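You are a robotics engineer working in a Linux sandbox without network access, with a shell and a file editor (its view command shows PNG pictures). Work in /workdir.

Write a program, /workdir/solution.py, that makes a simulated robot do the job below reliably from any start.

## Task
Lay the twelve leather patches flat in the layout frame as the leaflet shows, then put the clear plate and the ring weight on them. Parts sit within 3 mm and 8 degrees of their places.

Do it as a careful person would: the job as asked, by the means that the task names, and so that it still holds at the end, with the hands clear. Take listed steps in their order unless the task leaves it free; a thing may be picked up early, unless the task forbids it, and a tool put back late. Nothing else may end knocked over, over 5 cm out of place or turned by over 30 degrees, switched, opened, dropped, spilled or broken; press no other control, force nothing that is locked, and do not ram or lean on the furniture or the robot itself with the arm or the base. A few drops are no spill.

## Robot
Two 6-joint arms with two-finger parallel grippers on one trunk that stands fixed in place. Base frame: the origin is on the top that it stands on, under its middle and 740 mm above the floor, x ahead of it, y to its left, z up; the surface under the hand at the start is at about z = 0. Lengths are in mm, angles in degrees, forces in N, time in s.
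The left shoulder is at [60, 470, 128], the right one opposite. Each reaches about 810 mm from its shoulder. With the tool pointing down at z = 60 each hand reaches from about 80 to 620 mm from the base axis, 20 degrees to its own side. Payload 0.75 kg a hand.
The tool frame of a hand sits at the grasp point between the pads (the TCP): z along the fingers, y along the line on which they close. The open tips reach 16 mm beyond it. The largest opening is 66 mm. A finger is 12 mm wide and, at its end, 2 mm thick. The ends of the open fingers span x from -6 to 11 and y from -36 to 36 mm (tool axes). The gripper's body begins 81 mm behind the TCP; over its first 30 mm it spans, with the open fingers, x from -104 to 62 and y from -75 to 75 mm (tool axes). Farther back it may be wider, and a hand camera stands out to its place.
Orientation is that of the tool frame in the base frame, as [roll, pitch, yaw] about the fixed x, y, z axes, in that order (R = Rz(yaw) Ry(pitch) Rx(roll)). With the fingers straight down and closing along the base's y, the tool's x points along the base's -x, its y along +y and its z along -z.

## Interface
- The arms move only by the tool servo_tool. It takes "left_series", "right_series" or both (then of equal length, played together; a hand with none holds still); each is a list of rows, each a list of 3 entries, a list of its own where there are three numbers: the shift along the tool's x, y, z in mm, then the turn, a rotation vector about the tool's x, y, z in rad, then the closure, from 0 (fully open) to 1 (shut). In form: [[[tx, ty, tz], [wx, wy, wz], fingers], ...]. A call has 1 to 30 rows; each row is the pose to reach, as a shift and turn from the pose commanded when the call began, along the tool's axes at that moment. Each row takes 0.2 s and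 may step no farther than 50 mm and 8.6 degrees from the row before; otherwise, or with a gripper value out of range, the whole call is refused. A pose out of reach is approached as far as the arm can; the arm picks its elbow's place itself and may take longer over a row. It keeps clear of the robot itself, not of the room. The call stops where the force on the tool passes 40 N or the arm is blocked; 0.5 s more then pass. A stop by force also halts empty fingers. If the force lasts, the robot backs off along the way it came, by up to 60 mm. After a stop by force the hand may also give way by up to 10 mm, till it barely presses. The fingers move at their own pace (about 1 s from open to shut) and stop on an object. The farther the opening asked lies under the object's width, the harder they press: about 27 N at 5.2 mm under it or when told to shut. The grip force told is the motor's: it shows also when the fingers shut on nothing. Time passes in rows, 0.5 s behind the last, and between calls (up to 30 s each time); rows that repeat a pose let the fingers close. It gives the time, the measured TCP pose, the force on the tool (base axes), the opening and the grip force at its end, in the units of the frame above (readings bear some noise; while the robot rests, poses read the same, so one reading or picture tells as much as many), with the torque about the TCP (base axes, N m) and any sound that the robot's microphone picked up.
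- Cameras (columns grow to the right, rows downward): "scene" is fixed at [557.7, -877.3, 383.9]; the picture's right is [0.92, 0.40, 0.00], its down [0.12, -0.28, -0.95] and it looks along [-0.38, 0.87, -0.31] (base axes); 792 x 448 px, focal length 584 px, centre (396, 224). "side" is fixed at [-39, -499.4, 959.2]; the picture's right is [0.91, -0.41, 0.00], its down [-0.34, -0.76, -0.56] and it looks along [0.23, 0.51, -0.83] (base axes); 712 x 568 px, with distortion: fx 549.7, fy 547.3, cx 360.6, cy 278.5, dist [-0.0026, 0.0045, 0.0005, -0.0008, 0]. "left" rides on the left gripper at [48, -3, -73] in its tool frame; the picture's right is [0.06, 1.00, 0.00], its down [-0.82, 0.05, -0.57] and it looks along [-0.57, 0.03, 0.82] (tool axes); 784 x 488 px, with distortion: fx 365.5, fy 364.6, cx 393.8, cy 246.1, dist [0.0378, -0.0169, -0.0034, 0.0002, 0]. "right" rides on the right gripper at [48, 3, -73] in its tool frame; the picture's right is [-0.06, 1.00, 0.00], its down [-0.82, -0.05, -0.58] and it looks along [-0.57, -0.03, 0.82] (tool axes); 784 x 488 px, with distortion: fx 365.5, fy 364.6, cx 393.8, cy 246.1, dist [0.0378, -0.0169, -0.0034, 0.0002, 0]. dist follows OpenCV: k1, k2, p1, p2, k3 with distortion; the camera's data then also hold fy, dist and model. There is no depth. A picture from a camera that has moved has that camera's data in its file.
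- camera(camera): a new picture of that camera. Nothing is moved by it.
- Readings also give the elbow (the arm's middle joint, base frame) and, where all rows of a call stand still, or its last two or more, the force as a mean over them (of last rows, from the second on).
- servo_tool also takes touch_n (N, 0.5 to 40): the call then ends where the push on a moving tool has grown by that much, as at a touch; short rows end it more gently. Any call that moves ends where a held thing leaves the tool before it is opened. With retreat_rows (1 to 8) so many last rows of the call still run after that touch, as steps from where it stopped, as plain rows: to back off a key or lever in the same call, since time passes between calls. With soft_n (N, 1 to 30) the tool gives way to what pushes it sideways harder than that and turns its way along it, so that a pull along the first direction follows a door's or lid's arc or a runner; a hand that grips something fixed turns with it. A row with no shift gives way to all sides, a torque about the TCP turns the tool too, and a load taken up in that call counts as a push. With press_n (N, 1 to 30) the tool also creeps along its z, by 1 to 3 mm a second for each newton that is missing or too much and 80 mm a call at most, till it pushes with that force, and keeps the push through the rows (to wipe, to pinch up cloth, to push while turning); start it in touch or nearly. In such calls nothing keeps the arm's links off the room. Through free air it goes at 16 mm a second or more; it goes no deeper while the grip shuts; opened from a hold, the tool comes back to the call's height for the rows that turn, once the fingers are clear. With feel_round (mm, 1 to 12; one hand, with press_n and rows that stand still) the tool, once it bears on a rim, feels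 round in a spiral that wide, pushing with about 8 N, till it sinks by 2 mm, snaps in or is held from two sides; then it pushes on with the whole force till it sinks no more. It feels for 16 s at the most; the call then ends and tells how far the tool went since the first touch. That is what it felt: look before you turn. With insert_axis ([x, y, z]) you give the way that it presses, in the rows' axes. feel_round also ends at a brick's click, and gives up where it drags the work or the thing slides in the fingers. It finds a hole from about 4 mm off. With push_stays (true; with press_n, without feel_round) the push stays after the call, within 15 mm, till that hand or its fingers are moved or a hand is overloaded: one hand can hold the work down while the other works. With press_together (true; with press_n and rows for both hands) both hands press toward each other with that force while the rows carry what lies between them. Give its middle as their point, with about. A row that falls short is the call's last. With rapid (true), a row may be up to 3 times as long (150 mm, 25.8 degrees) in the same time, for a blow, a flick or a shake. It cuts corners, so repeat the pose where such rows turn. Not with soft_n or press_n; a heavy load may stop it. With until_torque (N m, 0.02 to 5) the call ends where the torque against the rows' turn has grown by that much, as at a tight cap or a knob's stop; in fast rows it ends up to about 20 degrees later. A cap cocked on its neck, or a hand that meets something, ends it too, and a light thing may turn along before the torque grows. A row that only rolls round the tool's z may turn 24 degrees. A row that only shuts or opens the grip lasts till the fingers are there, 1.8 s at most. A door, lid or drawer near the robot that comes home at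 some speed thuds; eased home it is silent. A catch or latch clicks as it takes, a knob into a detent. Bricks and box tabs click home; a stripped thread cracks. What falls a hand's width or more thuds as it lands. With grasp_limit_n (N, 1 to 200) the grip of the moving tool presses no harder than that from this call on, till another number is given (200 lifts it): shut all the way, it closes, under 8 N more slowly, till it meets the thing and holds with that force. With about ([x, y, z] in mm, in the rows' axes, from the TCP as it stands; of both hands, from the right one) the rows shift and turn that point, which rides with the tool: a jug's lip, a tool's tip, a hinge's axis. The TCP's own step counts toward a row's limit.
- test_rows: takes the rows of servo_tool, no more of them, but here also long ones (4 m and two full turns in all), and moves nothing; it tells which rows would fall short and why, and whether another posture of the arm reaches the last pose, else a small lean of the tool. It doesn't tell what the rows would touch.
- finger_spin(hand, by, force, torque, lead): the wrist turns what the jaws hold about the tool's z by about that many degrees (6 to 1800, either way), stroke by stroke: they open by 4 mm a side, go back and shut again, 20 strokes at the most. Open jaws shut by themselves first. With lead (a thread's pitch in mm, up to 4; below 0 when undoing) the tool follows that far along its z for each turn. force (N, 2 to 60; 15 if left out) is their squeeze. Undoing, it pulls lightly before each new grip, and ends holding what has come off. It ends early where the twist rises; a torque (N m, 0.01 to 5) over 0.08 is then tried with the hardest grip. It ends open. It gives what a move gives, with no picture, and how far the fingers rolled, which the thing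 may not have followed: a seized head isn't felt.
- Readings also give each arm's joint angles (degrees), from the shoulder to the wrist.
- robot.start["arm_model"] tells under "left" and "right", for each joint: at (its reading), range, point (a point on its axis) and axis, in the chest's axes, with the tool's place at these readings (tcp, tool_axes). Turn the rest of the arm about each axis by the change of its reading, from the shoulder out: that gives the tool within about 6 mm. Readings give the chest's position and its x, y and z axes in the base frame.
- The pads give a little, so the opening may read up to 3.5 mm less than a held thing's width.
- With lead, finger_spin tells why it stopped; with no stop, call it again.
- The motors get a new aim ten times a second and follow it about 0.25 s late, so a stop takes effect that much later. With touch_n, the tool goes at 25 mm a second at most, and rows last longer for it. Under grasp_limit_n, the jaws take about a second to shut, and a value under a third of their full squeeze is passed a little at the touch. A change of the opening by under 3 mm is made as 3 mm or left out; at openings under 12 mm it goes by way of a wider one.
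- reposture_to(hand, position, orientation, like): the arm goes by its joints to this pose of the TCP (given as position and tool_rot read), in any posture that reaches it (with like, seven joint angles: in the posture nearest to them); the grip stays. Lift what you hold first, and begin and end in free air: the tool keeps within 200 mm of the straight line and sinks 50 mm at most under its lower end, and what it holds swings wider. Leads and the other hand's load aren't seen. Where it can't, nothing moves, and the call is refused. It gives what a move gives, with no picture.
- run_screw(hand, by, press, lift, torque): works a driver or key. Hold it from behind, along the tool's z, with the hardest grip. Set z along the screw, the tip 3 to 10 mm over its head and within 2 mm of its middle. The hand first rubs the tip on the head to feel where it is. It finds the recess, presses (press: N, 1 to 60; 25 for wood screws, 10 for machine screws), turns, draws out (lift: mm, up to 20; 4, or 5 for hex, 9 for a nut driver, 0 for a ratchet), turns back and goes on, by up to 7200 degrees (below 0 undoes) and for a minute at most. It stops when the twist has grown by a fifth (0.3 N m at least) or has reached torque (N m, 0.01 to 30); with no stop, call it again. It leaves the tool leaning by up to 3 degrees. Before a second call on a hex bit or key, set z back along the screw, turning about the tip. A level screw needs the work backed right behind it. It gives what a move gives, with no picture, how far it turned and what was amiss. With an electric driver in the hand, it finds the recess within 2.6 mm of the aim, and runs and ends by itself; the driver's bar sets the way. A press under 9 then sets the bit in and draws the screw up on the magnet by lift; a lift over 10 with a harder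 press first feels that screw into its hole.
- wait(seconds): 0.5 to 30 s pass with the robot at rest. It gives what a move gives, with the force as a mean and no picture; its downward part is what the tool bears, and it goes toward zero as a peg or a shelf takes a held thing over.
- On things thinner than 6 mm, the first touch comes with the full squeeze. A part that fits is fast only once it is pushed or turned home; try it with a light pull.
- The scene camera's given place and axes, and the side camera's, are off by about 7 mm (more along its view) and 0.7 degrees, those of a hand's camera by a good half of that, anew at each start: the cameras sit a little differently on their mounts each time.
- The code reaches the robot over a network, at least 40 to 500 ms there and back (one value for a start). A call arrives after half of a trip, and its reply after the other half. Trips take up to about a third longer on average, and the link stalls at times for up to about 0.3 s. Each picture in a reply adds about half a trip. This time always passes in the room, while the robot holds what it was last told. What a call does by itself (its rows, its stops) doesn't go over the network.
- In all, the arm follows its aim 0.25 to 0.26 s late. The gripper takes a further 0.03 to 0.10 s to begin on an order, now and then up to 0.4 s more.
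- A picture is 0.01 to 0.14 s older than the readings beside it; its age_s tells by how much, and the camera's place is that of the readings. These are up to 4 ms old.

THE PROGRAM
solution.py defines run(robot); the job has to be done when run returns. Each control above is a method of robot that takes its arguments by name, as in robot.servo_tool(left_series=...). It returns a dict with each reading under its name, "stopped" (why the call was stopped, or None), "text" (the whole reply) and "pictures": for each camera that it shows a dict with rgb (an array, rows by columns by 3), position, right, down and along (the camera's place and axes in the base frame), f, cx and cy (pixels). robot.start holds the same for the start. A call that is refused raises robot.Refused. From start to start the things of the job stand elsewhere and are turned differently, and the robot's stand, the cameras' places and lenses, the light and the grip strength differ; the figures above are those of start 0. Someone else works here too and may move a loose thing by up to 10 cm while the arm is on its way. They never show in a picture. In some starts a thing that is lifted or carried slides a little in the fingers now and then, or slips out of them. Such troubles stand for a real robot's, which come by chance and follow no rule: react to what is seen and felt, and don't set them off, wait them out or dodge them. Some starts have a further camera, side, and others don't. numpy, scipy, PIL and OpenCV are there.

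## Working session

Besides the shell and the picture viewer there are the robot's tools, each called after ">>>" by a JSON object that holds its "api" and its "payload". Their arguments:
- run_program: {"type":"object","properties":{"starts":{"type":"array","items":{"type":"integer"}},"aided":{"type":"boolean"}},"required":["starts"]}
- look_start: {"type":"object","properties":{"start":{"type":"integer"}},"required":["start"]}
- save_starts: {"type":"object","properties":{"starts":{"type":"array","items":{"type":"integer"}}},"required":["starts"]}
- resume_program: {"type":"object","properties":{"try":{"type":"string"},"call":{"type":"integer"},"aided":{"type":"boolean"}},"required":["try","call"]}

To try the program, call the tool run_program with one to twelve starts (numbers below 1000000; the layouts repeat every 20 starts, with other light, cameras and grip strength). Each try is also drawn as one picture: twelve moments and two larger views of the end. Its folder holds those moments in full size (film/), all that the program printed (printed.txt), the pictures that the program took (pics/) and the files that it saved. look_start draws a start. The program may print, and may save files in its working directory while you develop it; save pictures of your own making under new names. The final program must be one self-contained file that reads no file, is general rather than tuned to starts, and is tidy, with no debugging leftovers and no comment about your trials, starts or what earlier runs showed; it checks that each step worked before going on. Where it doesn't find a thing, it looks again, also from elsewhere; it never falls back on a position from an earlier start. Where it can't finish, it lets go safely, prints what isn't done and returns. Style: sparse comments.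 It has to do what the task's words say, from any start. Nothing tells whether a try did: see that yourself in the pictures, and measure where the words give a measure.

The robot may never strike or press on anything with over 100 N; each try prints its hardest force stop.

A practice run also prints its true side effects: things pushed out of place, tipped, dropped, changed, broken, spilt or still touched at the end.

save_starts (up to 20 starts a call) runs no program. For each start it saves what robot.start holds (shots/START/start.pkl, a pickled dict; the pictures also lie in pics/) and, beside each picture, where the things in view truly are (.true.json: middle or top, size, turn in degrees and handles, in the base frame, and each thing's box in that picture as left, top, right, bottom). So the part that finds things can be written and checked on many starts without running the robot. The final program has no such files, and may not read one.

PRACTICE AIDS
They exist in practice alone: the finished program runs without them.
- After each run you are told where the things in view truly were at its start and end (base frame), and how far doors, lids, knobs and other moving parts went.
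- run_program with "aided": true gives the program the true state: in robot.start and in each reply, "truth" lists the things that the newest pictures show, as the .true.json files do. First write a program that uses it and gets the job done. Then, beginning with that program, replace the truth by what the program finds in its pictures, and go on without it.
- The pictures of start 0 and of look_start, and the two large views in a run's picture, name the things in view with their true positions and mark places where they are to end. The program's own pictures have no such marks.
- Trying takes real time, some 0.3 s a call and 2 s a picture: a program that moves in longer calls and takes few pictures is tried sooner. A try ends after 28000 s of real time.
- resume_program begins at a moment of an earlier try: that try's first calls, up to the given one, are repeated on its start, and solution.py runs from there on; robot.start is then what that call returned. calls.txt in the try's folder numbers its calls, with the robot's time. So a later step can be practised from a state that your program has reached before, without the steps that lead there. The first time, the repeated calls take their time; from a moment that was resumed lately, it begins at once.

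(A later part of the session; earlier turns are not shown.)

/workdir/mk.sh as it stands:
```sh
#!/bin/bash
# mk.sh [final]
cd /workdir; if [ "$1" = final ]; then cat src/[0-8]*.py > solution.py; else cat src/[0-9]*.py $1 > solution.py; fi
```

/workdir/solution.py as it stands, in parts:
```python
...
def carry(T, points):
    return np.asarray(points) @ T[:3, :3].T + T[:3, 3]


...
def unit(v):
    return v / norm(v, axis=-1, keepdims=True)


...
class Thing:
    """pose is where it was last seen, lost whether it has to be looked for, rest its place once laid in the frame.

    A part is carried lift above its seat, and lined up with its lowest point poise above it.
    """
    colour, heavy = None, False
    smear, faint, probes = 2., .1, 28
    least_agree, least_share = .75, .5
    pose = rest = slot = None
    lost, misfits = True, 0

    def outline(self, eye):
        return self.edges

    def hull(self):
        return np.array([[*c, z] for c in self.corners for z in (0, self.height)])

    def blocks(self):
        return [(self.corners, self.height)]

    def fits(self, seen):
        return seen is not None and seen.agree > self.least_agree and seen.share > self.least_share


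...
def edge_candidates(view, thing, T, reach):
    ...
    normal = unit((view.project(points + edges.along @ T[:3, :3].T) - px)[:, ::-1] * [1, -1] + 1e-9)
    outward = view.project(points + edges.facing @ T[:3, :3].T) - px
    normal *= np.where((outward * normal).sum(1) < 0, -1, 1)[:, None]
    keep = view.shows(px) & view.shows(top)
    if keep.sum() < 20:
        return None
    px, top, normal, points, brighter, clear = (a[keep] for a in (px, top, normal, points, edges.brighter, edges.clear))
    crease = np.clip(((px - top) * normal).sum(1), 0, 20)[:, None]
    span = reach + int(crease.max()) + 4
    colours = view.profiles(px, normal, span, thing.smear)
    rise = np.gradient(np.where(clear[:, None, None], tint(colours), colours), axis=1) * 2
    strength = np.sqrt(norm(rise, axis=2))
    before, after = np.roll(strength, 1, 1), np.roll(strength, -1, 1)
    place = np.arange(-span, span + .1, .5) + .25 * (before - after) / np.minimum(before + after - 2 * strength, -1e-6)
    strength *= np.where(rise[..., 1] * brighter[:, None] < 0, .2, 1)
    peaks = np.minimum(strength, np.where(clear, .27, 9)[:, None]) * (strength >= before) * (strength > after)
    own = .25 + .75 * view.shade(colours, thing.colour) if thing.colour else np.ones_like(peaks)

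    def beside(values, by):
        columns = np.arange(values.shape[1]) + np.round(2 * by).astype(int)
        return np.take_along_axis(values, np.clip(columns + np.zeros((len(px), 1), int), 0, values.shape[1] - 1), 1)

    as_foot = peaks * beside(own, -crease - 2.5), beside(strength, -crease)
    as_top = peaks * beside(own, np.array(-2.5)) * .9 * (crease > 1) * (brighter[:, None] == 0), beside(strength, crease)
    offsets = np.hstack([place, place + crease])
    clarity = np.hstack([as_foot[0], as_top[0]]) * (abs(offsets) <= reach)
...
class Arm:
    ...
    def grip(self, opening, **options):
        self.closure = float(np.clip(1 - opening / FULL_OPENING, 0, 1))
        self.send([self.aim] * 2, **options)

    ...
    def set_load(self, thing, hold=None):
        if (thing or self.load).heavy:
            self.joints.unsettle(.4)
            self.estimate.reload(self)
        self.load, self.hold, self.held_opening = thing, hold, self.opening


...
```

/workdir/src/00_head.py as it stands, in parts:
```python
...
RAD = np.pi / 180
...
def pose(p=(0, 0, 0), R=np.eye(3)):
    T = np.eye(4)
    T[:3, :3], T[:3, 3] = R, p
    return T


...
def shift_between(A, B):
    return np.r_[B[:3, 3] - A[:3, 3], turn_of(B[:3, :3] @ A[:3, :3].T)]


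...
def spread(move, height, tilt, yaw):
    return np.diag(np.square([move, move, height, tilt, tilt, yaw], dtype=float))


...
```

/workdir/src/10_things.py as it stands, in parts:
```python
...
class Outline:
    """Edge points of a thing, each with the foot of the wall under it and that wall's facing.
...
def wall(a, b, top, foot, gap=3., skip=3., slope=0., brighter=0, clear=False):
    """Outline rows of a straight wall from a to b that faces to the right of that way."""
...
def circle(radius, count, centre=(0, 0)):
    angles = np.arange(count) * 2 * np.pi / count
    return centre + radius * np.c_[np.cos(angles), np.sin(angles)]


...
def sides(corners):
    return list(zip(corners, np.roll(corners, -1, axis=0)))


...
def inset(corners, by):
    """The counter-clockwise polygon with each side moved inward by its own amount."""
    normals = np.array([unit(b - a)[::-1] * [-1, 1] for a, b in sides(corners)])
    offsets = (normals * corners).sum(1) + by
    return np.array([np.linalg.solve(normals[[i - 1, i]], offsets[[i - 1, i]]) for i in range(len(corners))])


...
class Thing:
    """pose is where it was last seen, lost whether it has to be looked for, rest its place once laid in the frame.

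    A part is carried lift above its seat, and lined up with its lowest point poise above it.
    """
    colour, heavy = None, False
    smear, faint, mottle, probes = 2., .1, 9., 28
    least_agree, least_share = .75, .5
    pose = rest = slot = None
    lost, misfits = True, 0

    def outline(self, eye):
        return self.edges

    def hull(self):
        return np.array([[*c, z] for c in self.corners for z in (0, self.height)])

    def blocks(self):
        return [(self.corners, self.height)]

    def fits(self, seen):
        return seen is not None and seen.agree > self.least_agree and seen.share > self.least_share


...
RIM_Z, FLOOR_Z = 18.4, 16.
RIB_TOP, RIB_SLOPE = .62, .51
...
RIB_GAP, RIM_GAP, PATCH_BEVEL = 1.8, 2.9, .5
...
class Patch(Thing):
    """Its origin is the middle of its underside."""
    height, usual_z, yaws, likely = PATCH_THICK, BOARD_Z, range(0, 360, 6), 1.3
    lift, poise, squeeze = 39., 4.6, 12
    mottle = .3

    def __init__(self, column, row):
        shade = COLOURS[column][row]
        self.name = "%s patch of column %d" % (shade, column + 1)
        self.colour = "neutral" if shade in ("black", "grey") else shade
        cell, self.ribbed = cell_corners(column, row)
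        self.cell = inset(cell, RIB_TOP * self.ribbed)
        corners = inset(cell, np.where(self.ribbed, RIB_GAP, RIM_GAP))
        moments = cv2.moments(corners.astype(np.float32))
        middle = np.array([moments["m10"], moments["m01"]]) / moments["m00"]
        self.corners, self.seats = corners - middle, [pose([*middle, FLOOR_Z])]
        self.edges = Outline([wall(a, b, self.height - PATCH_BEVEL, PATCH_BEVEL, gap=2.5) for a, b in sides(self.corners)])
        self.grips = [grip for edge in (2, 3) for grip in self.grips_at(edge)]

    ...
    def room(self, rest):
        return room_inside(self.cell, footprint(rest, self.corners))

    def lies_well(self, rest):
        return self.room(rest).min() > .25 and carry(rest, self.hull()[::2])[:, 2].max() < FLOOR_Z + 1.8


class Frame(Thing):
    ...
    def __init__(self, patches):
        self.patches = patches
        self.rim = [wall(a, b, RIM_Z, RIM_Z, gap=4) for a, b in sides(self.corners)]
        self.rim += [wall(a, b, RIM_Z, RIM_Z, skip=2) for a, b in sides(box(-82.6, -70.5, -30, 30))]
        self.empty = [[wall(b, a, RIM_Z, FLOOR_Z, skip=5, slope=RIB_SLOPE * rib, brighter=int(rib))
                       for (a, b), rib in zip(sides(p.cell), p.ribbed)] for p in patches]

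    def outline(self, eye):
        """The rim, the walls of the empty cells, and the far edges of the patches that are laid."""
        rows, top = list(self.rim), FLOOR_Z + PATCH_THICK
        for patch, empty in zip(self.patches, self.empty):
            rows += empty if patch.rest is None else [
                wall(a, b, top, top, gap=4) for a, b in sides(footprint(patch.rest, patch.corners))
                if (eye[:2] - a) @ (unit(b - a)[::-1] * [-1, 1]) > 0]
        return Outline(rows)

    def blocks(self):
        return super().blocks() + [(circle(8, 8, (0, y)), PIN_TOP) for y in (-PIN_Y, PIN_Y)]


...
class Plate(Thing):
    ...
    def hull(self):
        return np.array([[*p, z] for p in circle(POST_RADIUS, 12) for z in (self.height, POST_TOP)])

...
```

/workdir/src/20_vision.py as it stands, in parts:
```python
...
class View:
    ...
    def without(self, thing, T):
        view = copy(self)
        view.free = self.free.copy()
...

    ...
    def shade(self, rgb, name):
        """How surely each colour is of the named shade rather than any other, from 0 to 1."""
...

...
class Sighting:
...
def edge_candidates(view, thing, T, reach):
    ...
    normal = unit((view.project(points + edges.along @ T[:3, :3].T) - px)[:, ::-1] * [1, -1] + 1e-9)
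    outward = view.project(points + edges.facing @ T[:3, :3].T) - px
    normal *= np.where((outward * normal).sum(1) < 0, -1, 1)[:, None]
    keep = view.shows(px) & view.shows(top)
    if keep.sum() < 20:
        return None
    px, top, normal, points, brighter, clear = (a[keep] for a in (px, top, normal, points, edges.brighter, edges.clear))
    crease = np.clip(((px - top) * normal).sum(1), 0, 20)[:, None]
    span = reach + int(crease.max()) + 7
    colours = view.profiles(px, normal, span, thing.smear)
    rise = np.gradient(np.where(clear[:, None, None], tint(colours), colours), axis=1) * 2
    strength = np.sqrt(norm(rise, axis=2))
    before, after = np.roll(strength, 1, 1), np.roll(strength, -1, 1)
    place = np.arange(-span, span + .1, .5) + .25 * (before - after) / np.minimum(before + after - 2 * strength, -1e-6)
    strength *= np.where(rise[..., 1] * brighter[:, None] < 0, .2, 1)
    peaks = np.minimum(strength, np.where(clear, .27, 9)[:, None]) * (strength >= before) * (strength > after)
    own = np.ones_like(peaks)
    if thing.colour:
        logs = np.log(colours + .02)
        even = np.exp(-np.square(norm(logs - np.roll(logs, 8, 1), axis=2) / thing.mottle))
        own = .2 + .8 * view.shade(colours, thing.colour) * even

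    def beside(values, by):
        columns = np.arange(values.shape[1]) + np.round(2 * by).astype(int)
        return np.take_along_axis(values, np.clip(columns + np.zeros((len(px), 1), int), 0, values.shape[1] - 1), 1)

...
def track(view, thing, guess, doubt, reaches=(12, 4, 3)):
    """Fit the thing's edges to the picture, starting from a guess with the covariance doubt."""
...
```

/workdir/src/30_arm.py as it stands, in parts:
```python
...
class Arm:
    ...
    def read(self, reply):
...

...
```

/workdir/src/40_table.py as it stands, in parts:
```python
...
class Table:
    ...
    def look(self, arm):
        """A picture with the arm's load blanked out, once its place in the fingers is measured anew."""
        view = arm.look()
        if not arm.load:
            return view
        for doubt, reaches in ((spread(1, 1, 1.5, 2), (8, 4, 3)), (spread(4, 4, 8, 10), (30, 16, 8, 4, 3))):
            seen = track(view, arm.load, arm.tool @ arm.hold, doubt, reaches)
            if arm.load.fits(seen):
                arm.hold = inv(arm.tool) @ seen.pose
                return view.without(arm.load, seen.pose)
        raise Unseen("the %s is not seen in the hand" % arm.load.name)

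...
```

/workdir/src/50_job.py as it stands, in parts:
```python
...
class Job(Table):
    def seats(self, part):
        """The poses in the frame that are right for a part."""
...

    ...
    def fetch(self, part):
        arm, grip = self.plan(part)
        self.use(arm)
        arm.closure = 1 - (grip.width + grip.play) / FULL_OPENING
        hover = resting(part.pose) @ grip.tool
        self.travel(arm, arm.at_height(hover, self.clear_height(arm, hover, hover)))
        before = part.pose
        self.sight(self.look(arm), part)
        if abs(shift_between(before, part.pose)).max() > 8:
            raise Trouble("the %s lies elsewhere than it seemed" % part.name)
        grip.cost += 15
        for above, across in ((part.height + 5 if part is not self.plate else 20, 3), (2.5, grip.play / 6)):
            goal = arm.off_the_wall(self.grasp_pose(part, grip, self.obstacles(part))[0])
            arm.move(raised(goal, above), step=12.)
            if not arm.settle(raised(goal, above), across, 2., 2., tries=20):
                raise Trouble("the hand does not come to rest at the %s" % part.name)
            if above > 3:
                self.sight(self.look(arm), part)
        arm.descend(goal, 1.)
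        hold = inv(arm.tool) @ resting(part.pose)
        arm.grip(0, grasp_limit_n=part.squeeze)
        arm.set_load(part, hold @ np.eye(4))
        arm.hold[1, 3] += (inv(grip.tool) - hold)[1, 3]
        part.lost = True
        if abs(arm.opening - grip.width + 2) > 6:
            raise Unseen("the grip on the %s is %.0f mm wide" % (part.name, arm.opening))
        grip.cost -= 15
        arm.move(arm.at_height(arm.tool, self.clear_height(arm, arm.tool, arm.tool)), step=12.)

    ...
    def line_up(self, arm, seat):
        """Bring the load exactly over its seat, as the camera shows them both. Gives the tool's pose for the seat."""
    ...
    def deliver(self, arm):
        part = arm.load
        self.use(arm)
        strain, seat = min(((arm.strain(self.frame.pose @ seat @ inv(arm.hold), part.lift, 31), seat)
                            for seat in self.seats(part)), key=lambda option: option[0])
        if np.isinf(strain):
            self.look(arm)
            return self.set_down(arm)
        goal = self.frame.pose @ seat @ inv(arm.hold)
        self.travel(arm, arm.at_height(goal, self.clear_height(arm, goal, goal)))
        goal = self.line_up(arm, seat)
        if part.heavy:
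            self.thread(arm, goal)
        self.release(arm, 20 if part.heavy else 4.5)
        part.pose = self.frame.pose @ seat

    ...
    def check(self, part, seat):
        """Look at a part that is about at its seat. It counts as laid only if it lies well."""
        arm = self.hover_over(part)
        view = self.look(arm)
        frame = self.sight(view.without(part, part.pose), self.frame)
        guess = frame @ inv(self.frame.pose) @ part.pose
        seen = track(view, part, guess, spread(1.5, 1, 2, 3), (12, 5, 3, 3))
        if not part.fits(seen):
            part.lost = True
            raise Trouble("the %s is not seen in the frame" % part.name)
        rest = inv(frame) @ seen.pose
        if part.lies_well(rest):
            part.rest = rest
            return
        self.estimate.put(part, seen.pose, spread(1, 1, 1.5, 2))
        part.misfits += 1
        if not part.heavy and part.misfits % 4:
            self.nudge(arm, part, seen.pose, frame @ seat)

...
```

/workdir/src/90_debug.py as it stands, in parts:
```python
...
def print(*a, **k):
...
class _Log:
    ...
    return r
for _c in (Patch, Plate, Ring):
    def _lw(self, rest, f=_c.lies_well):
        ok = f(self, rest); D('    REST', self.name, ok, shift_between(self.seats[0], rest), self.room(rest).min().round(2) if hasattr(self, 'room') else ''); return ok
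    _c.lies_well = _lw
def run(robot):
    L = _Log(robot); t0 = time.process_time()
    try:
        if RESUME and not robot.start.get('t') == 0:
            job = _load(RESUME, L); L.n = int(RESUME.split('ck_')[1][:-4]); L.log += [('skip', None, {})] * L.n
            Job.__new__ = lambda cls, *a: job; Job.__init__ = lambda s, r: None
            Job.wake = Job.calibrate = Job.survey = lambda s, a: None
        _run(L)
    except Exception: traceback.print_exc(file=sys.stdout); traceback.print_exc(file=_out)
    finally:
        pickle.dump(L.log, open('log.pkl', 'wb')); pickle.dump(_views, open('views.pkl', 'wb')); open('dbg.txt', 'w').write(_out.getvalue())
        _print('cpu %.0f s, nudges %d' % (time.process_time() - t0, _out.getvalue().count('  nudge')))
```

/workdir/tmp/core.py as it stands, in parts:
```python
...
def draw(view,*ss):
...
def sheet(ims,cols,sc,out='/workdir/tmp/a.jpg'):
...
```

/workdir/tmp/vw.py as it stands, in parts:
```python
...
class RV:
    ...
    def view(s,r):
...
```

```bash
cd /workdir && python3 - <<'E'
p='src/10_things.py'; s=open(p).read()
a=s.index("        self.empty = [[wall"); b=s.index("    def blocks(self):\n        return super().blocks() + [(circle(8")
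s=s[:a]+'''        self.empty = [[wall(b, a, RIM_Z, FLOOR_Z, skip=5, slope=RIB_SLOPE * rib, brighter=int(rib))
                       for (a, b), rib in zip(sides(p.cell), p.ribbed)] for p in patches]
        self.filled = [[wall(b, a, RIM_Z, RIM_Z, brighter=-1) for (a, b), rib in zip(sides(p.cell), p.ribbed) if not rib]
                       for p in patches]

    def outline(self, eye):
        """The rim and the walls of the cells, as far as no patch lies against them."""
        rows = list(self.rim)
        for patch, empty, filled in zip(self.patches, self.empty, self.filled):
            rows += empty if patch.rest is None else filled
        return Outline(rows)

'''+s[b:]
open(p,'w').write(s)
E
cat > tmp/t22.py <<'E'
exec(open('/workdir/tmp/core.py').read()); exec(open('/workdir/tmp/vw.py').read())
R=RV(21); vs=R.views; F=R.things['layout frame']; done=set(); ims=[]
for i,r in enumerate(vs):
    if r['n']>637: break
    if r['who']=='check' and r['name'] not in done:
        done.add(r['name']); th=R.things[r['name']]
        # last line-up view
        j=max(k for k in range(i) if vs[k]['who']=='look' and vs[k]['name']==r['name']); lk,fr=vs[j],vs[j+1]
        assert fr['name']=='layout frame'
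        v=R.view(lk); h=track(v,th,lk['guess'],lk['doubt'],lk['reaches']); v2=v.without(th,h.pose)
        s=track(v2,F,fr['guess'],fr['doubt'],fr['reaches']); seat=th.seats[0]
        C=inv(s.info+inv(fr['doubt'])); d=(s.pose@seat)[:3,3]-s.pose[:3,3]; H=np.c_[np.eye(3),np.array([np.cross(e*RAD,d) for e in np.eye(3)]).T]
        print(r['name'][:5],r['name'][-1],'agree %.2f'%s.agree,len(s.debug[0]),'new-old seat',shift_between(fr['seen'][0]@seat,s.pose@seat),'sd',np.sqrt(np.diag(H@C@H.T)),'hold',shift_between(lk['seen'][0],h.pose))
        fc=vs[i-1]; vc=R.view(fc); 
        s2=track(vc.without(th,r['guess']),F,fc['guess'],fc['doubt'],fc['reaches'])
        p=track(vc,th,s2.pose@seat,spread(1.5,.2,.2,3),(12,5,3,3)); rest=inv(s2.pose)@p.pose
        p2=track(vc,th,s2.pose@seat,spread(1.5,1,2,3),(12,5,3,3))
        print('      released',shift_between(s.pose@seat,h.pose)[[0,1,5]],'rest',shift_between(seat,rest)[[0,1,5]],th.room(rest).min().round(2),'%.2f'%p.agree,'loose',shift_between(seat,inv(s2.pose)@p2.pose),'agree %.2f'%s2.agree)
        th.rest=rest
        if len(done) in (5,9,11,12): ims.append(draw(v2,s,h))
sheet(ims,2,1)
E
python3 tmp/t22.py
```

```text
black 1 agree 0.88 307 new-old seat [-0.01  0.    0.01 -0.    0.   -0.01] sd [0.05 0.07 0.1 ] hold [ 0.71  0.17 -0.04  0.37  2.25  0.63]
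      released [0.16 0.94 0.16] rest [-0.79  0.74 -0.92] 1.4 0.88 loose [-0.17  0.75 -1.02 -0.91  3.29 -1.12] agree 0.93
grey  1 agree 0.90 176 new-old seat [ 0.01  0.04 -0.01 -0.03 -0.01 -0.01] sd [0.05 0.05 0.09] hold [ 0.96  0.12 -0.18  1.25  2.52  0.53]
      released [1.1  0.1  0.71] rest [ 0.19  0.09 -0.71] 0.66 1.00 loose [ 0.15  0.07 -0.12  0.5   0.8  -0.62] agree 0.91
brown 1 agree 0.99 111 new-old seat [-0.01 -0.1  -0.01  0.06 -0.    0.03] sd [0.06 0.06 0.1 ] hold [ 0.83 -0.01 -0.02  0.18  1.6  -0.1 ]
      released [1.36 0.77 0.02] rest [ 0.17  0.75 -0.81] 0.77 0.93 loose [ 0.26  0.73 -0.26  0.16 -0.6  -0.72] agree 0.97
red p 2 agree 0.89 292 new-old seat [ 0.02 -0.02  0.02  0.03 -0.   -0.01] sd [0.03 0.06 0.06] hold [ 0.58  0.03 -0.69 -1.04 -1.62 -0.39]
      released [ 0.05  0.59 -0.4 ] rest [ 0.73 -0.01  0.41] 0.33 1.00 loose [ 0.77  0.02 -0.42  0.65  1.15  0.44] agree 0.93
black 2 agree 1.00 150 new-old seat [-0.07 -0.2  -0.07  0.12 -0.08  0.15] sd [0.06 0.07 0.05] hold [ 0.64  0.06 -0.96  0.25 -0.17  0.27]
      released [ 0.57  0.81 -0.17] rest [ 0.43  0.53 -0.18] 0.6 0.85 loose [ 0.45  0.6  -0.39 -0.38  1.56 -0.23] agree 0.93
grey  2 agree 0.99 166 new-old seat [-0.02  0.08  0.16  0.05  0.03 -0.  ] sd [0.09 0.07 0.18] hold [-0.01 -0.09  0.41  0.86 -0.11 -0.03]
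      released [ 0.35 -0.43  0.1 ] rest [ 1.64 -0.16  1.02] 0.68 0.85 loose [1.69 0.09 1.19 2.12 0.05 0.77] agree 0.89
brown 3 agree 0.88 360 new-old seat [ 0.01 -0.09 -0.15 -0.   -0.06  0.09] sd [0.05 0.08 0.13] hold [ 1.45 -0.2  -0.91 -0.32  1.88 -0.14]
      released [0.77 0.32 0.12] rest [0.36 0.16 0.22] 0.69 0.69 loose [ 0.18  0.07 -1.06 -1.39  4.1  -0.23] agree 0.93
red p 3 agree 0.92 169 new-old seat [-0.02  0.03  0.03  0.    0.    0.01] sd [0.06 0.07 0.12] hold [ 1.54 -0.2  -1.33 -0.95  2.57 -0.19]
      released [ 1.96 -0.11 -0.34] rest [ 0.7  -0.03 -0.84] 0.25 0.73 loose [ 0.61 -0.07 -0.82 -0.81  2.36 -1.06] agree 0.91
black 3 agree 0.93 85 new-old seat [ 0.09 -0.06 -0.13 -0.03 -0.01 -0.05] sd [0.08 0.13 0.16] hold [ 1.2  -0.04 -0.8   0.75  0.34  0.4 ]
      released [ 1.67 -0.39  0.38] rest [ 0.91 -0.3  -0.18] 0.75 0.92 loose [ 0.91 -0.3  -0.1   0.37  0.46 -0.12] agree 0.99
black 4 agree 0.94 253 new-old seat [-0.07 -0.01 -0.02  0.01 -0.04  0.03] sd [0.04 0.07 0.12] hold [0.69 0.09 0.08 0.49 1.68 0.1 ]
      released [ 0.42 -0.32  0.29] rest [-0.29 -1.73 -0.87] 0.63 0.72 loose [-0.49 -1.7  -0.5  -0.06  3.   -0.64] agree 0.92
grey  4 agree 0.99 94 new-old seat [-0.03  0.01  0.04 -0.01  0.01 -0.01] sd [0.07 0.08 0.16] hold [ 0.9   0.17 -0.28  1.46  3.1   0.57]
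      released [ 1.33 -0.29  0.52] rest [0.26 0.23 0.34] 0.79 1.00 loose [ 0.37  0.25 -0.07  0.34  1.87 -0.02] agree 0.85
red p 4 agree 1.00 49 new-old seat [ 0.15 -0.45 -0.89  0.06  0.05 -0.06] sd [0.07 0.12 0.18] hold [ 0.95 -0.25 -0.5   0.2   1.09  0.09]
      released [1.08 0.32 0.26] rest [ 0.09 -2.1  -0.55] 0.63 0.97 loose [ 0.29 -2.16 -0.89 -0.24 -0.09 -0.63] agree 1.00
```

View /workdir/tmp/a.jpg

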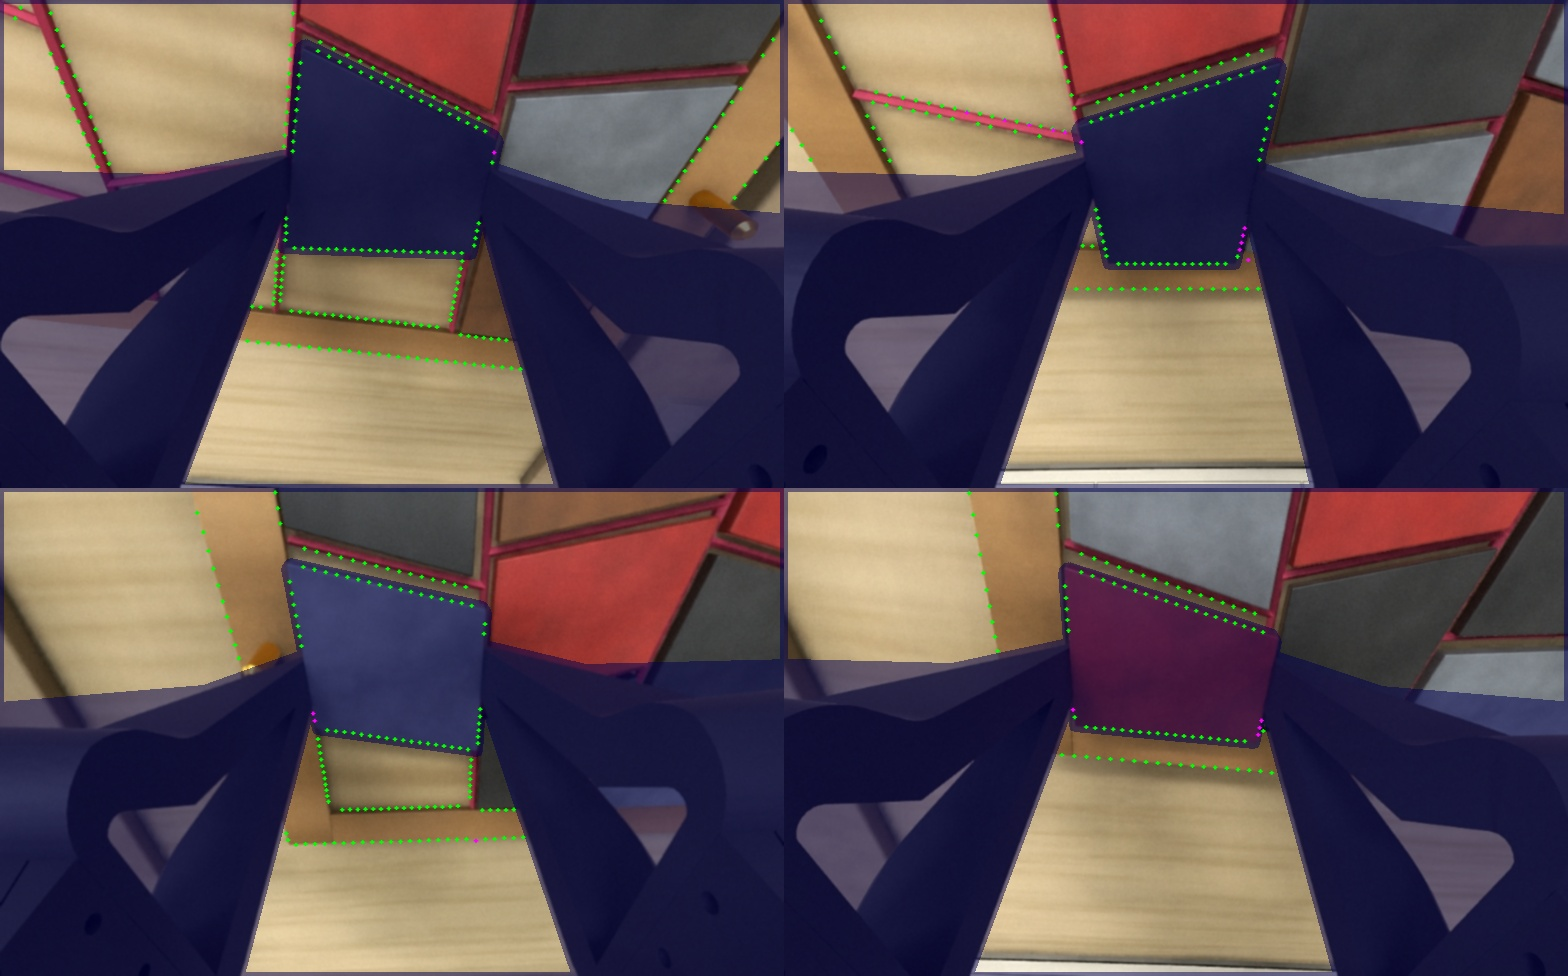

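```bash
cd /workdir && cat > tmp/t22.py <<'E'
exec(open('/workdir/tmp/core.py').read()); exec(open('/workdir/tmp/vw.py').read())
R=RV(21); vs=R.views; F=R.things['layout frame']
for mot,top,foot,ins in ((.3,4,.5,0),(.3,4,0,0),(.3,4,0,.1),(.3,4,0,.2),(9,4,0,.1)):
  done=set(); out=[]; Patch.mottle=mot
  for p in R.patches: p.rest=None
  for i,r in enumerate(vs):
    if r['n']>637: break
    if r['who']=='check' and r['name'] not in done:
        done.add(r['name']); th=R.things[r['name']]
        th.edges=Outline([wall(a,b,top,foot,gap=2.5) for a,b in sides(inset(th.corners,ins))])
        j=max(k for k in range(i) if vs[k]['who']=='look' and vs[k]['name']==r['name']); lk,fr=vs[j],vs[j+1]
        k0=j
        while vs[k0-2]['who']=='look' and vs[k0-2]['name']==r['name']: k0-=2
        g=lk['tool']@inv(vs[k0]['tool'])@vs[k0]['guess']
        v=R.view(lk); h=track(v,th,g,spread(1.5,1,.1,3),lk['reaches']); v2=v.without(th,h.pose); hl=track(v,th,g,spread(1.5,2,3,3),lk['reaches'])
        s=track(v2,F,fr['guess'],fr['doubt'],fr['reaches']); seat=th.seats[0]
        fc=vs[i-1]; vc=R.view(fc); 
        s2=track(vc.without(th,r['guess']),F,fc['guess'],fc['doubt'],fc['reaches'])
        p=track(vc,th,s2.pose@seat,spread(1.5,.2,.1,3),(12,5,3,3)); rest=inv(s2.pose)@p.pose
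        a=shift_between(seat,inv(s.pose)@h.pose)[[0,1,5]]; b=shift_between(seat,rest)[[0,1,5]]
        out.append([*a,*(b-a),th.room(rest).min(),p.agree,h.agree,shift_between(g,h.pose)[2],*shift_between(g,hl.pose)[2:5]])
        th.rest=rest
  out=np.array(out); print(mot,top,foot,ins)
  if ins==.1 and mot<1: print(out)
  print(' mean',out.mean(0),'\n sd',out.std(0))
E
python3 tmp/t22.py
```

```text
0.3 4 0.5 0
 mean [ 1.2   0.05  0.14 -0.84 -0.21 -0.41  0.67  0.88  0.9  -0.54  0.36  0.1   1.8 ] 
 sd [0.73 0.46 0.33 0.91 0.9  0.62 0.27 0.11 0.08 0.82 0.66 0.93 1.27]
0.3 4 0 0
 mean [ 0.74  0.12  0.09 -0.33 -0.28 -0.37  0.63  0.87  0.91  0.02  0.63  0.24  0.93] 
 sd [0.92 0.5  0.38 0.9  0.9  0.59 0.3  0.12 0.07 0.86 0.52 0.64 1.11]
0.3 4 0 0.1
[[ 0.49  0.42  0.27 -1.35  0.35 -1.15  1.48  0.95  0.74 -0.65  0.6   2.43  1.94]
 [ 0.1  -0.    0.43  0.    0.11 -1.18  0.74  1.    1.    1.31  1.33  0.47 -0.06]
 [ 0.11  0.85 -0.04 -0.02 -0.1  -0.75  0.7   0.93  0.84  0.89  0.64  0.07 -1.1 ]
 [ 0.23  0.57 -0.33  0.45 -0.57  0.79  0.36  1.    0.98  0.57  0.87  1.06  0.75]
 [ 0.6   0.66 -0.34 -0.2  -0.12  0.18  0.64  0.83  0.93 -0.36 -0.21  0.44  0.42]
 [ 0.36 -0.45  0.15  1.17  0.3   1.07  0.69  0.78  1.    0.65  0.95  0.92  0.47]
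 [-0.29  0.44  0.67  0.65 -0.3  -0.46  0.69  0.69  0.99  0.93  1.08  0.03  0.34]
 [ 2.73 -0.53 -0.12 -2.06  0.48 -0.78  0.26  0.73  0.87 -1.33  0.24 -1.38  2.63]
 [ 1.89 -0.17 -0.07 -1.   -0.14 -0.16  0.72  0.91  0.86 -1.09 -0.37  0.21  1.78]
 [-0.29 -0.29 -0.15 -0.02 -1.4  -0.65  0.7   0.72  0.85  1.21  1.99  0.84  1.19]
 [ 1.55 -0.59  0.7  -1.26  0.83 -0.35  0.79  1.    0.81  0.49  1.63  0.59  2.13]
 [-0.23  0.55  0.17  0.25 -2.71 -0.77  0.56  1.    1.    1.34  1.21  0.01 -0.45]]
 mean [ 0.6   0.12  0.11 -0.28 -0.27 -0.35  0.69  0.88  0.91  0.33  0.83  0.47  0.84] 
 sd [0.92 0.49 0.34 0.9  0.91 0.68 0.28 0.12 0.09 0.91 0.67 0.85 1.08]
0.3 4 0 0.2
 mean [ 0.49  0.11  0.1  -0.22 -0.26 -0.34  0.83  0.89  0.9   0.62  1.14  0.6   0.68] 
 sd [0.88 0.48 0.32 0.88 0.87 0.64 0.33 0.11 0.08 0.85 0.66 0.88 1.16]
9 4 0 0.1
 mean [ 0.15  0.22  0.06  0.17 -0.37 -0.29  0.69  0.87  0.96  0.88  0.99  0.28  0.11] 
 sd [0.51 0.46 0.3  0.42 0.84 0.66 0.28 0.11 0.06 0.58 0.64 0.43 0.54]
```

```bash
cd /workdir && python3 - <<'E'
p='src/20_vision.py'; s=open(p).read()
a=s.index("    own = np.ones_like(peaks)\n"); b=s.index("\n    def beside(")
s=s[:a]+"    own = .25 + .75 * view.shade(colours, thing.colour) if thing.colour else np.ones_like(peaks)\n"+s[b:]
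s=s.replace("int(crease.max()) + 7","int(crease.max()) + 4")
open(p,'w').write(s)
p='src/10_things.py'; s=open(p).read()
s=s.replace("smear, faint, mottle, probes = 2., .1, 9., 28","smear, faint, probes = 2., .1, 28").replace("    mottle = .3\n","")
s=s.replace("self.height - PATCH_BEVEL, PATCH_BEVEL, gap","self.height - PATCH_BEVEL, 0, gap")
s=s.replace("""    pose = rest = slot = None
""","""    pose = rest = slot = None
    aim = np.eye(4)
""")
s=s.replace("""        self.grips = [grip for edge in (2, 3)""","""        to_rim = sum(unit(b - a)[::-1] * [1, -1] * (not rib) for (a, b), rib in zip(sides(cell), self.ribbed))
        self.aim = pose([*.5 * to_rim, 0])
        self.grips = [grip for edge in (2, 3)""")
s=s.replace("""        return self.room(rest).min() > .25 and carry(rest, self.hull()[::2])[:, 2].max() < FLOOR_Z + 1.8
""","""        miss = shift_between(self.seats[0], rest)
        return self.room(rest).min() > -.1 - .25 * self.misfits and norm(miss[:2]) < 2.2 and miss[2] < 1.8
""")
s=s.replace('''    A part is carried lift above its seat, and lined up with its lowest point poise above it.
''','''    A part is carried lift above its seat, and lined up with its lowest point poise above it, offset by aim.
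''')
open(p,'w').write(s)
p='src/40_table.py'; s=open(p).read()
s=s.replace("(spread(1, 1, 1.5, 2), (8, 4, 3))","(spread(1, 1, .3, 2), (8, 4, 3))")
open(p,'w').write(s)
p='src/50_job.py'; s=open(p).read()
s=s.replace("goal = self.line_up(arm, seat)","goal = self.line_up(arm, seat @ part.aim)")
s=s.replace("spread(1.5, 1, 2, 3), (12, 5, 3, 3))","spread(1.5, .5, .5, 3), (12, 5, 3, 3))")
s=s.replace("arm.set_load(part, hold @ np.eye(4))\n        arm.hold[1, 3] += (inv(grip.tool) - hold)[1, 3]","hold[1, 3] = inv(grip.tool)[1, 3]\n        arm.set_load(part, hold)")
open(p,'w').write(s)
p='src/90_debug.py'; s=open(p).read()
s=s.replace("""self.room(rest).min().round(2) if hasattr(self, 'room') else ''); return ok""","""self.room(rest).min().round(2) if hasattr(self, 'room') else '', _truth(self)); return ok""")
s=s.replace("""for _c in (Patch, Plate, Ring):""","""_L = []
def _truth(thing):
    tr = _L[0].log[-1][2].get('truth')
    if not tr: return ''
    tr = tr.get('things', tr) if isinstance(tr, dict) else tr
    key = 'leather' if isinstance(thing, Patch) else thing.name.split()[-1]
    t = min((t for t in tr if key in t['name']), key=lambda t: norm(np.array(t['centre'][:2]) - thing.pose[:2, 3]), default=None)
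    return t and 'TRUTH tilt %s z %s' % (t['tilt'], t['foot_top_z'])
for _c in (Patch, Plate, Ring):""")
s=s.replace("L = _Log(robot); t0","L = _Log(robot); _L[:] = [L]; t0")
open(p,'w').write(s)
E
cat > tmp/e9.py <<'E'
_init = Patch.__init__
def _i(self, c, r):
    _init(self, c, r)
    off = [(0,-1.5),(1.6,0),(-2.2,0),(0,1.5),(0,-2),(0,2.5),(1.8,0),(1.3,1.3),(-2.8,0),(0,2),(-1.3,0),(0,1.7)][c*3+r]
    self.aim = pose([*off, 0])
Patch.__init__ = _i
E
./mk.sh tmp/e9.py; python3 -c "exec(open('solution.py').read())"
```

```text
(no output)
```

>>> {"api": "run_program", "payload": {"starts": [5], "aided": true}}

```text
start 5: the program ran to its end; ended at 680 s after 567 calls; force stops 0; side effects: none; picture: runs/022_start5/film.png
truly, at the start (base frame, mm): layout frame middle [285.0, 9.0, 19.0], turned -109.0 degrees; leather patch middle [235.0, -312.0, 19.0], turned -81.0 degrees; leather patch middle [251.0, 239.0, 19.0], turned -102.0 degrees; leather patch middle [306.0, -312.0, 19.0], turned -84.0 degrees; leather patch middle [329.0, 327.0, 19.0], turned -96.0 degrees; leather patch middle [305.0, -224.0, 19.0], turned -75.0 degrees; leather patch middle [248.0, 413.0, 19.0], turned -99.0 degrees; leather patch middle [311.0, -396.0, 19.0], turned -85.0 degrees; leather patch middle [328.0, 243.0, 19.0], turned -79.0 degrees; leather patch middle [324.0, 414.0, 19.0], turned -104.0 degrees; leather patch middle [233.0, -227.0, 19.0], turned -82.0 degrees; leather patch middle [233.0, -398.0, 19.0], turned -93.0 degrees; leather patch middle [248.0, 329.0, 19.0], turned -80.0 degrees; pressing plate middle [451.0, 329.0, 51.0], turned -90.0 degrees; ring weight middle [402.0, -300.0, 25.0], turned 8.0 degrees; patch board middle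 [350.0, -311.0, 9.0], turned -89.0 degrees
truly, at the end (base frame, mm): layout frame middle [285.0, 9.0, 19.0], turned -109.0 degrees; leather patch middle [267.0, 94.0, 18.0], turned -109.0 degrees; leather patch middle [309.0, 84.0, 18.0], turned -109.0 degrees; leather patch middle [351.0, 70.0, 18.0], turned -110.0 degrees; leather patch middle [256.0, 47.0, 18.0], turned -109.0 degrees; leather patch middle [298.0, 32.0, 18.0], turned -109.0 degrees; leather patch middle [338.0, 19.0, 18.0], turned -109.0 degrees; leather patch middle [233.0, -2.0, 18.0], turned -109.0 degrees; leather patch middle [270.0, -15.0, 18.0], turned -109.0 degrees; leather patch middle [311.0, -28.0, 18.0], turned -109.0 degrees; leather patch middle [220.0, -53.0, 18.0], turned -109.0 degrees; leather patch middle [262.0, -66.0, 18.0], turned -109.0 degrees; leather patch middle [302.0, -79.0, 18.0], turned -109.0 degrees; pressing plate middle [284.0, 9.0, 51.0], turned -109.0 degrees; ring weight middle [284.0, 9.0, 42.0], turned 12.0 degrees; patch board middle [369.0, 328.0, 11.0], turned -90.0 degrees
again: the black patch of column 2 is not seen in the frame
again: the black patch of column 2 is not seen in the frame
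again: the black patch of column 2 is not seen in the frame
again: the grey patch of column 2 is not where it was
again: the black patch of column 3 is not seen in the hand
again: the black patch of column 3 is not seen in the frame
again: the black patch of column 2 is not seen in the frame
again: the black patch of column 2 is not seen in the frame
again: the black patch of column 2 is not seen in the frame
again: the ring weight is not seen in the hand
done
cpu 32 s, nudges 5
```

```bash
cd /workdir; grep  "REST\|lined up\|!!\|nudge\|  check [a-z]" runs/022_start5/dbg.txt | cut -c1-170 | grep -v "^  check"
```

```text
    lined up [-0.2  -0.05  4.23  0.2  -0.03  0.3 ]
      check black patch of column 1: agree 0.97 share 1.00 shift [-1.49 -0.42  0.1   0.03 -0.06  0.08]
    REST black patch of column 1 True [-1.23 -0.86  0.1   0.05 -0.05  0.08] 0.43 TRUTH tilt 0 z [16.0, 21.0]
    lined up [0.23 0.05 6.05 0.33 0.17 0.07]
      check grey patch of column 1: agree 0.75 share 1.00 shift [ 0.67  0.38 -0.24  0.03  0.31  0.26]
    REST grey patch of column 1 True [ 0.65  0.59 -0.23 -0.06  0.31  0.24] 0.6 TRUTH tilt 0 z [16.0, 21.0]
    lined up [-0.1  -0.13  5.74  0.11  0.01  0.17]
      check brown patch of column 1: agree 0.98 share 1.00 shift [ 0.07 -0.57  0.04 -0.04 -0.19 -0.97]
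    REST brown patch of column 1 True [ 0.35 -0.55  0.04  0.02 -0.19 -0.98] 0.29 TRUTH tilt 0 z [16.0, 21.0]
    lined up [-0.06  0.19  8.22  0.35 -0.19  0.21]
      check red patch of column 2: agree 1.00 share 1.00 shift [-0.05 -0.3  -0.24  0.18  0.21  0.62]
    REST red patch of column 2 True [-0.01 -0.34 -0.24  0.11  0.26  0.63] 0.61 TRUTH tilt 0 z [16.0, 21.0]
    lined up [ 0.02 -0.41  6.54 -0.15 -0.01  0.48]
      check black patch of column 2: agree 0.74 share 1.00 shift [ 0.36 -1.2   0.65 -0.11 -0.26 -0.07]
!! again: the black patch of column 2 is not seen in the frame
      check black patch of column 2: agree 0.46 share 1.00 shift [ 0.61 -0.41  0.   -0.05 -0.   -0.43]
!! again: the black patch of column 2 is not seen in the frame
      check black patch of column 2: agree 0.47 share 0.97 shift [ 0.83 -0.52 -0.11 -0.    0.01 -0.3 ]
!! again: the black patch of column 2 is not seen in the frame
      check black patch of column 2: agree 0.90 share 1.00 shift [ 0.28  0.03 -0.11  0.01 -0.01 -0.07]
    REST black patch of column 2 True [ 1.15 -1.16 -4.6   1.96 -1.56  0.22] 0.04 TRUTH tilt 0 z [16.0, 21.0]
!! again: the grey patch of column 2 is not where it was
    lined up [ 0.48 -0.05  7.61  0.13 -0.34 -0.37]
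      check grey patch of column 2: agree 1.00 share 1.00 shift [ 0.29 -0.25  0.12  0.38 -0.12 -0.4 ]
    REST grey patch of column 2 True [ 0.33 -0.12  0.12  0.4   0.01 -0.4 ] 0.96 TRUTH tilt 0 z [16.0, 21.0]
    lined up [-0.05  0.41  7.4   0.    0.04  0.14]
      check brown patch of column 3: agree 1.00 share 1.00 shift [ 0.39  0.13 -0.34  0.06  0.34 -0.24]
    REST brown patch of column 3 True [ 0.29  0.24 -0.34 -0.05  0.34 -0.25] 0.75 TRUTH tilt 0 z [16.0, 21.0]
    lined up [ 0.35 -0.19  7.5  -0.88  0.35 -0.08]
      check red patch of column 3: agree 1.00 share 1.00 shift [-0.42 -0.48 -0.52  0.08  0.11  0.25]
    REST red patch of column 3 True [-0.25 -0.59 -0.52  0.04  0.13  0.26] 0.53 TRUTH tilt 0 z [16.0, 21.0]
!! again: the black patch of column 3 is not seen in the hand
    lined up [-0.34 -0.07  4.07 -0.07 -0.22 -0.4 ]
      check black patch of column 3: agree 0.58 share 1.00 shift [-1.53  0.93  0.1  -0.02  0.01 -0.56]
!! again: the black patch of column 3 is not seen in the frame
      check black patch of column 3: agree 1.00 share 1.00 shift [-0.19  0.   -0.01  0.01  0.03 -0.04]
    REST black patch of column 3 False [-2.84 -0.07  2.95  0.12  2.55 -0.61] -1.73 TRUTH tilt 4 z [16.0, 24.0]
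  nudge right black patch of column 3  
      check black patch of column 3: agree 0.86 share 1.00 shift [ 0.07  0.7  -1.45 -0.01  0.21  0.24]
    REST black patch of column 3 False [-2.83  0.46  1.7   0.03  2.73 -0.41] -1.51 TRUTH tilt 4 z [16.0, 24.0]
  nudge right black patch of column 3  
      check black patch of column 3: agree 0.86 share 1.00 shift [ 1.94 -0.57 -0.9  -0.02  0.2   0.75]
    REST black patch of column 3 True [-0.82  0.47  0.66 -0.01  2.96  0.35] 0.38 TRUTH tilt 0 z [16.0, 21.0]
    lined up [ 0.25 -0.31  8.18 -0.09 -0.36  0.27]
      check black patch of column 4: agree 0.88 share 1.00 shift [ 1.01  0.12  0.29 -0.09 -0.21  0.2 ]
    REST black patch of column 4 True [ 0.94  0.46  0.29 -0.02 -0.23  0.2 ] 0.31 TRUTH tilt 0 z [16.0, 21.0]
    lined up [-0.14  0.07  8.89  0.24  0.58  0.16]
      check grey patch of column 4: agree 1.00 share 1.00 shift [ 1.29 -0.67 -0.   -0.03  0.05 -0.26]
    REST grey patch of column 4 False [ 1.46 -0.25  0.01 -0.05  0.04 -0.25] -0.44 TRUTH tilt 0 z [16.0, 21.0]
  nudge right grey patch of column 4  
      check grey patch of column 4: agree 0.97 share 1.00 shift [-0.28  1.57 -0.61 -0.01  0.24  0.62]
    REST grey patch of column 4 True [ 0.71  0.54 -0.39 -0.16  0.26  0.37] 0.46 TRUTH tilt 0 z [16.0, 21.0]
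    lined up [ 0.26  0.21  3.76  0.12  0.   -0.1 ]
      check red patch of column 4: agree 1.00 share 1.00 shift [ 0.57 -0.4   0.14 -0.1  -0.16 -0.01]
    REST red patch of column 4 True [ 0.64 -0.19  0.14 -0.05 -0.18 -0.01] 1.41 TRUTH tilt 0 z [16.0, 21.0]
      check red patch of column 2: agree 0.98 share 1.00 shift [ 0.16  0.82 -0.18  0.14  0.18 -0.37]
    REST red patch of column 2 True [ 0.02  0.51 -0.42  0.18  0.48  0.24] 0.55 TRUTH tilt 0 z [16.0, 21.0]
      check black patch of column 2: agree 0.57 share 1.00 shift [ 0.42  0.84  1.02 -0.15 -0.4   0.05]
!! again: the black patch of column 2 is not seen in the frame
      check black patch of column 2: agree 1.00 share 1.00 shift [ 0.01  0.03 -0.03 -0.03  0.   -0.06]
    REST black patch of column 2 False [-0.45 -0.07  3.57 -0.48 -0.26  0.05] 0.75 TRUTH tilt 0 z [16.0, 21.0]
  nudge left black patch of column 2  
      check black patch of column 2: agree 0.75 share 1.00 shift [ 0.56  0.16 -1.48 -0.1   0.15  0.11]
!! again: the black patch of column 2 is not seen in the frame
      check black patch of column 2: agree 1.00 share 1.00 shift [ 0.03 -0.11  0.04 -0.03  0.   -0.07]
    REST black patch of column 2 False [-0.43  0.03  3.63 -2.91  0.04 -0.24] 0.63 TRUTH tilt 0 z [16.0, 21.0]
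  nudge left black patch of column 2  
      check black patch of column 2: agree 0.56 share 1.00 shift [ 0.43 -0.75 -0.28 -0.06  0.07  0.14]
!! again: the black patch of column 2 is not seen in the frame
      check black patch of column 2: agree 0.83 share 1.00 shift [ 0.07 -0.18 -0.03 -0.02  0.01 -0.05]
    REST black patch of column 2 True [ 0.72 -0.65 -3.72 -0.91 -0.06 -0.18] 0.47 TRUTH tilt 0 z [16.0, 21.0]
      check brown patch of column 3: agree 1.00 share 1.00 shift [ 0.3  -0.2  -0.14  0.05  0.15  0.13]
    REST brown patch of column 3 True [ 0.5   0.22 -0.48 -0.05  0.5  -0.13] 0.59 TRUTH tilt 0 z [16.0, 21.0]
      check black patch of column 4: agree 0.87 share 1.00 shift [ 0.04  0.08 -0.56  0.06  0.32  0.23]
    REST black patch of column 4 True [ 0.93  0.55 -0.27 -0.06  0.09  0.43] 0.25 TRUTH tilt 0 z [16.0, 21.0]
      check grey patch of column 4: agree 1.00 share 1.00 shift [-0.24 -0.11 -0.    0.02 -0.02 -0.41]
    REST grey patch of column 4 True [ 0.48  0.37 -0.39 -0.14  0.24 -0.04] 0.76 TRUTH tilt 0 z [16.0, 21.0]
    lined up [ 0.21 -0.25 21.51 -0.07 -0.08  0.03]
      check clear plate: agree 0.84 share 0.53 shift [-0.51  0.08 -0.86  0.01  0.27  0.01]
    REST clear plate True [-0.5  -0.08 -0.86 -0.08  0.26  0.01]  TRUTH tilt 0 z [21.0, 81.0]
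    lined up [ 0.43 -0.53 60.43  0.18 -0.03 -0.02]
!! again: the ring weight is not seen in the hand
    lined up [ 0.32  0.26 59.99 -0.38  0.19  0.05]
      check ring weight: agree 0.67 share 1.00 shift [ 0.09  0.42 -0.1  -0.12 -0.08  0.01]
    REST ring weight True [-0.52  0.35 19.53 -0.1   0.2  45.02]  TRUTH tilt 0 z [26.0, 58.0]
!! done
```

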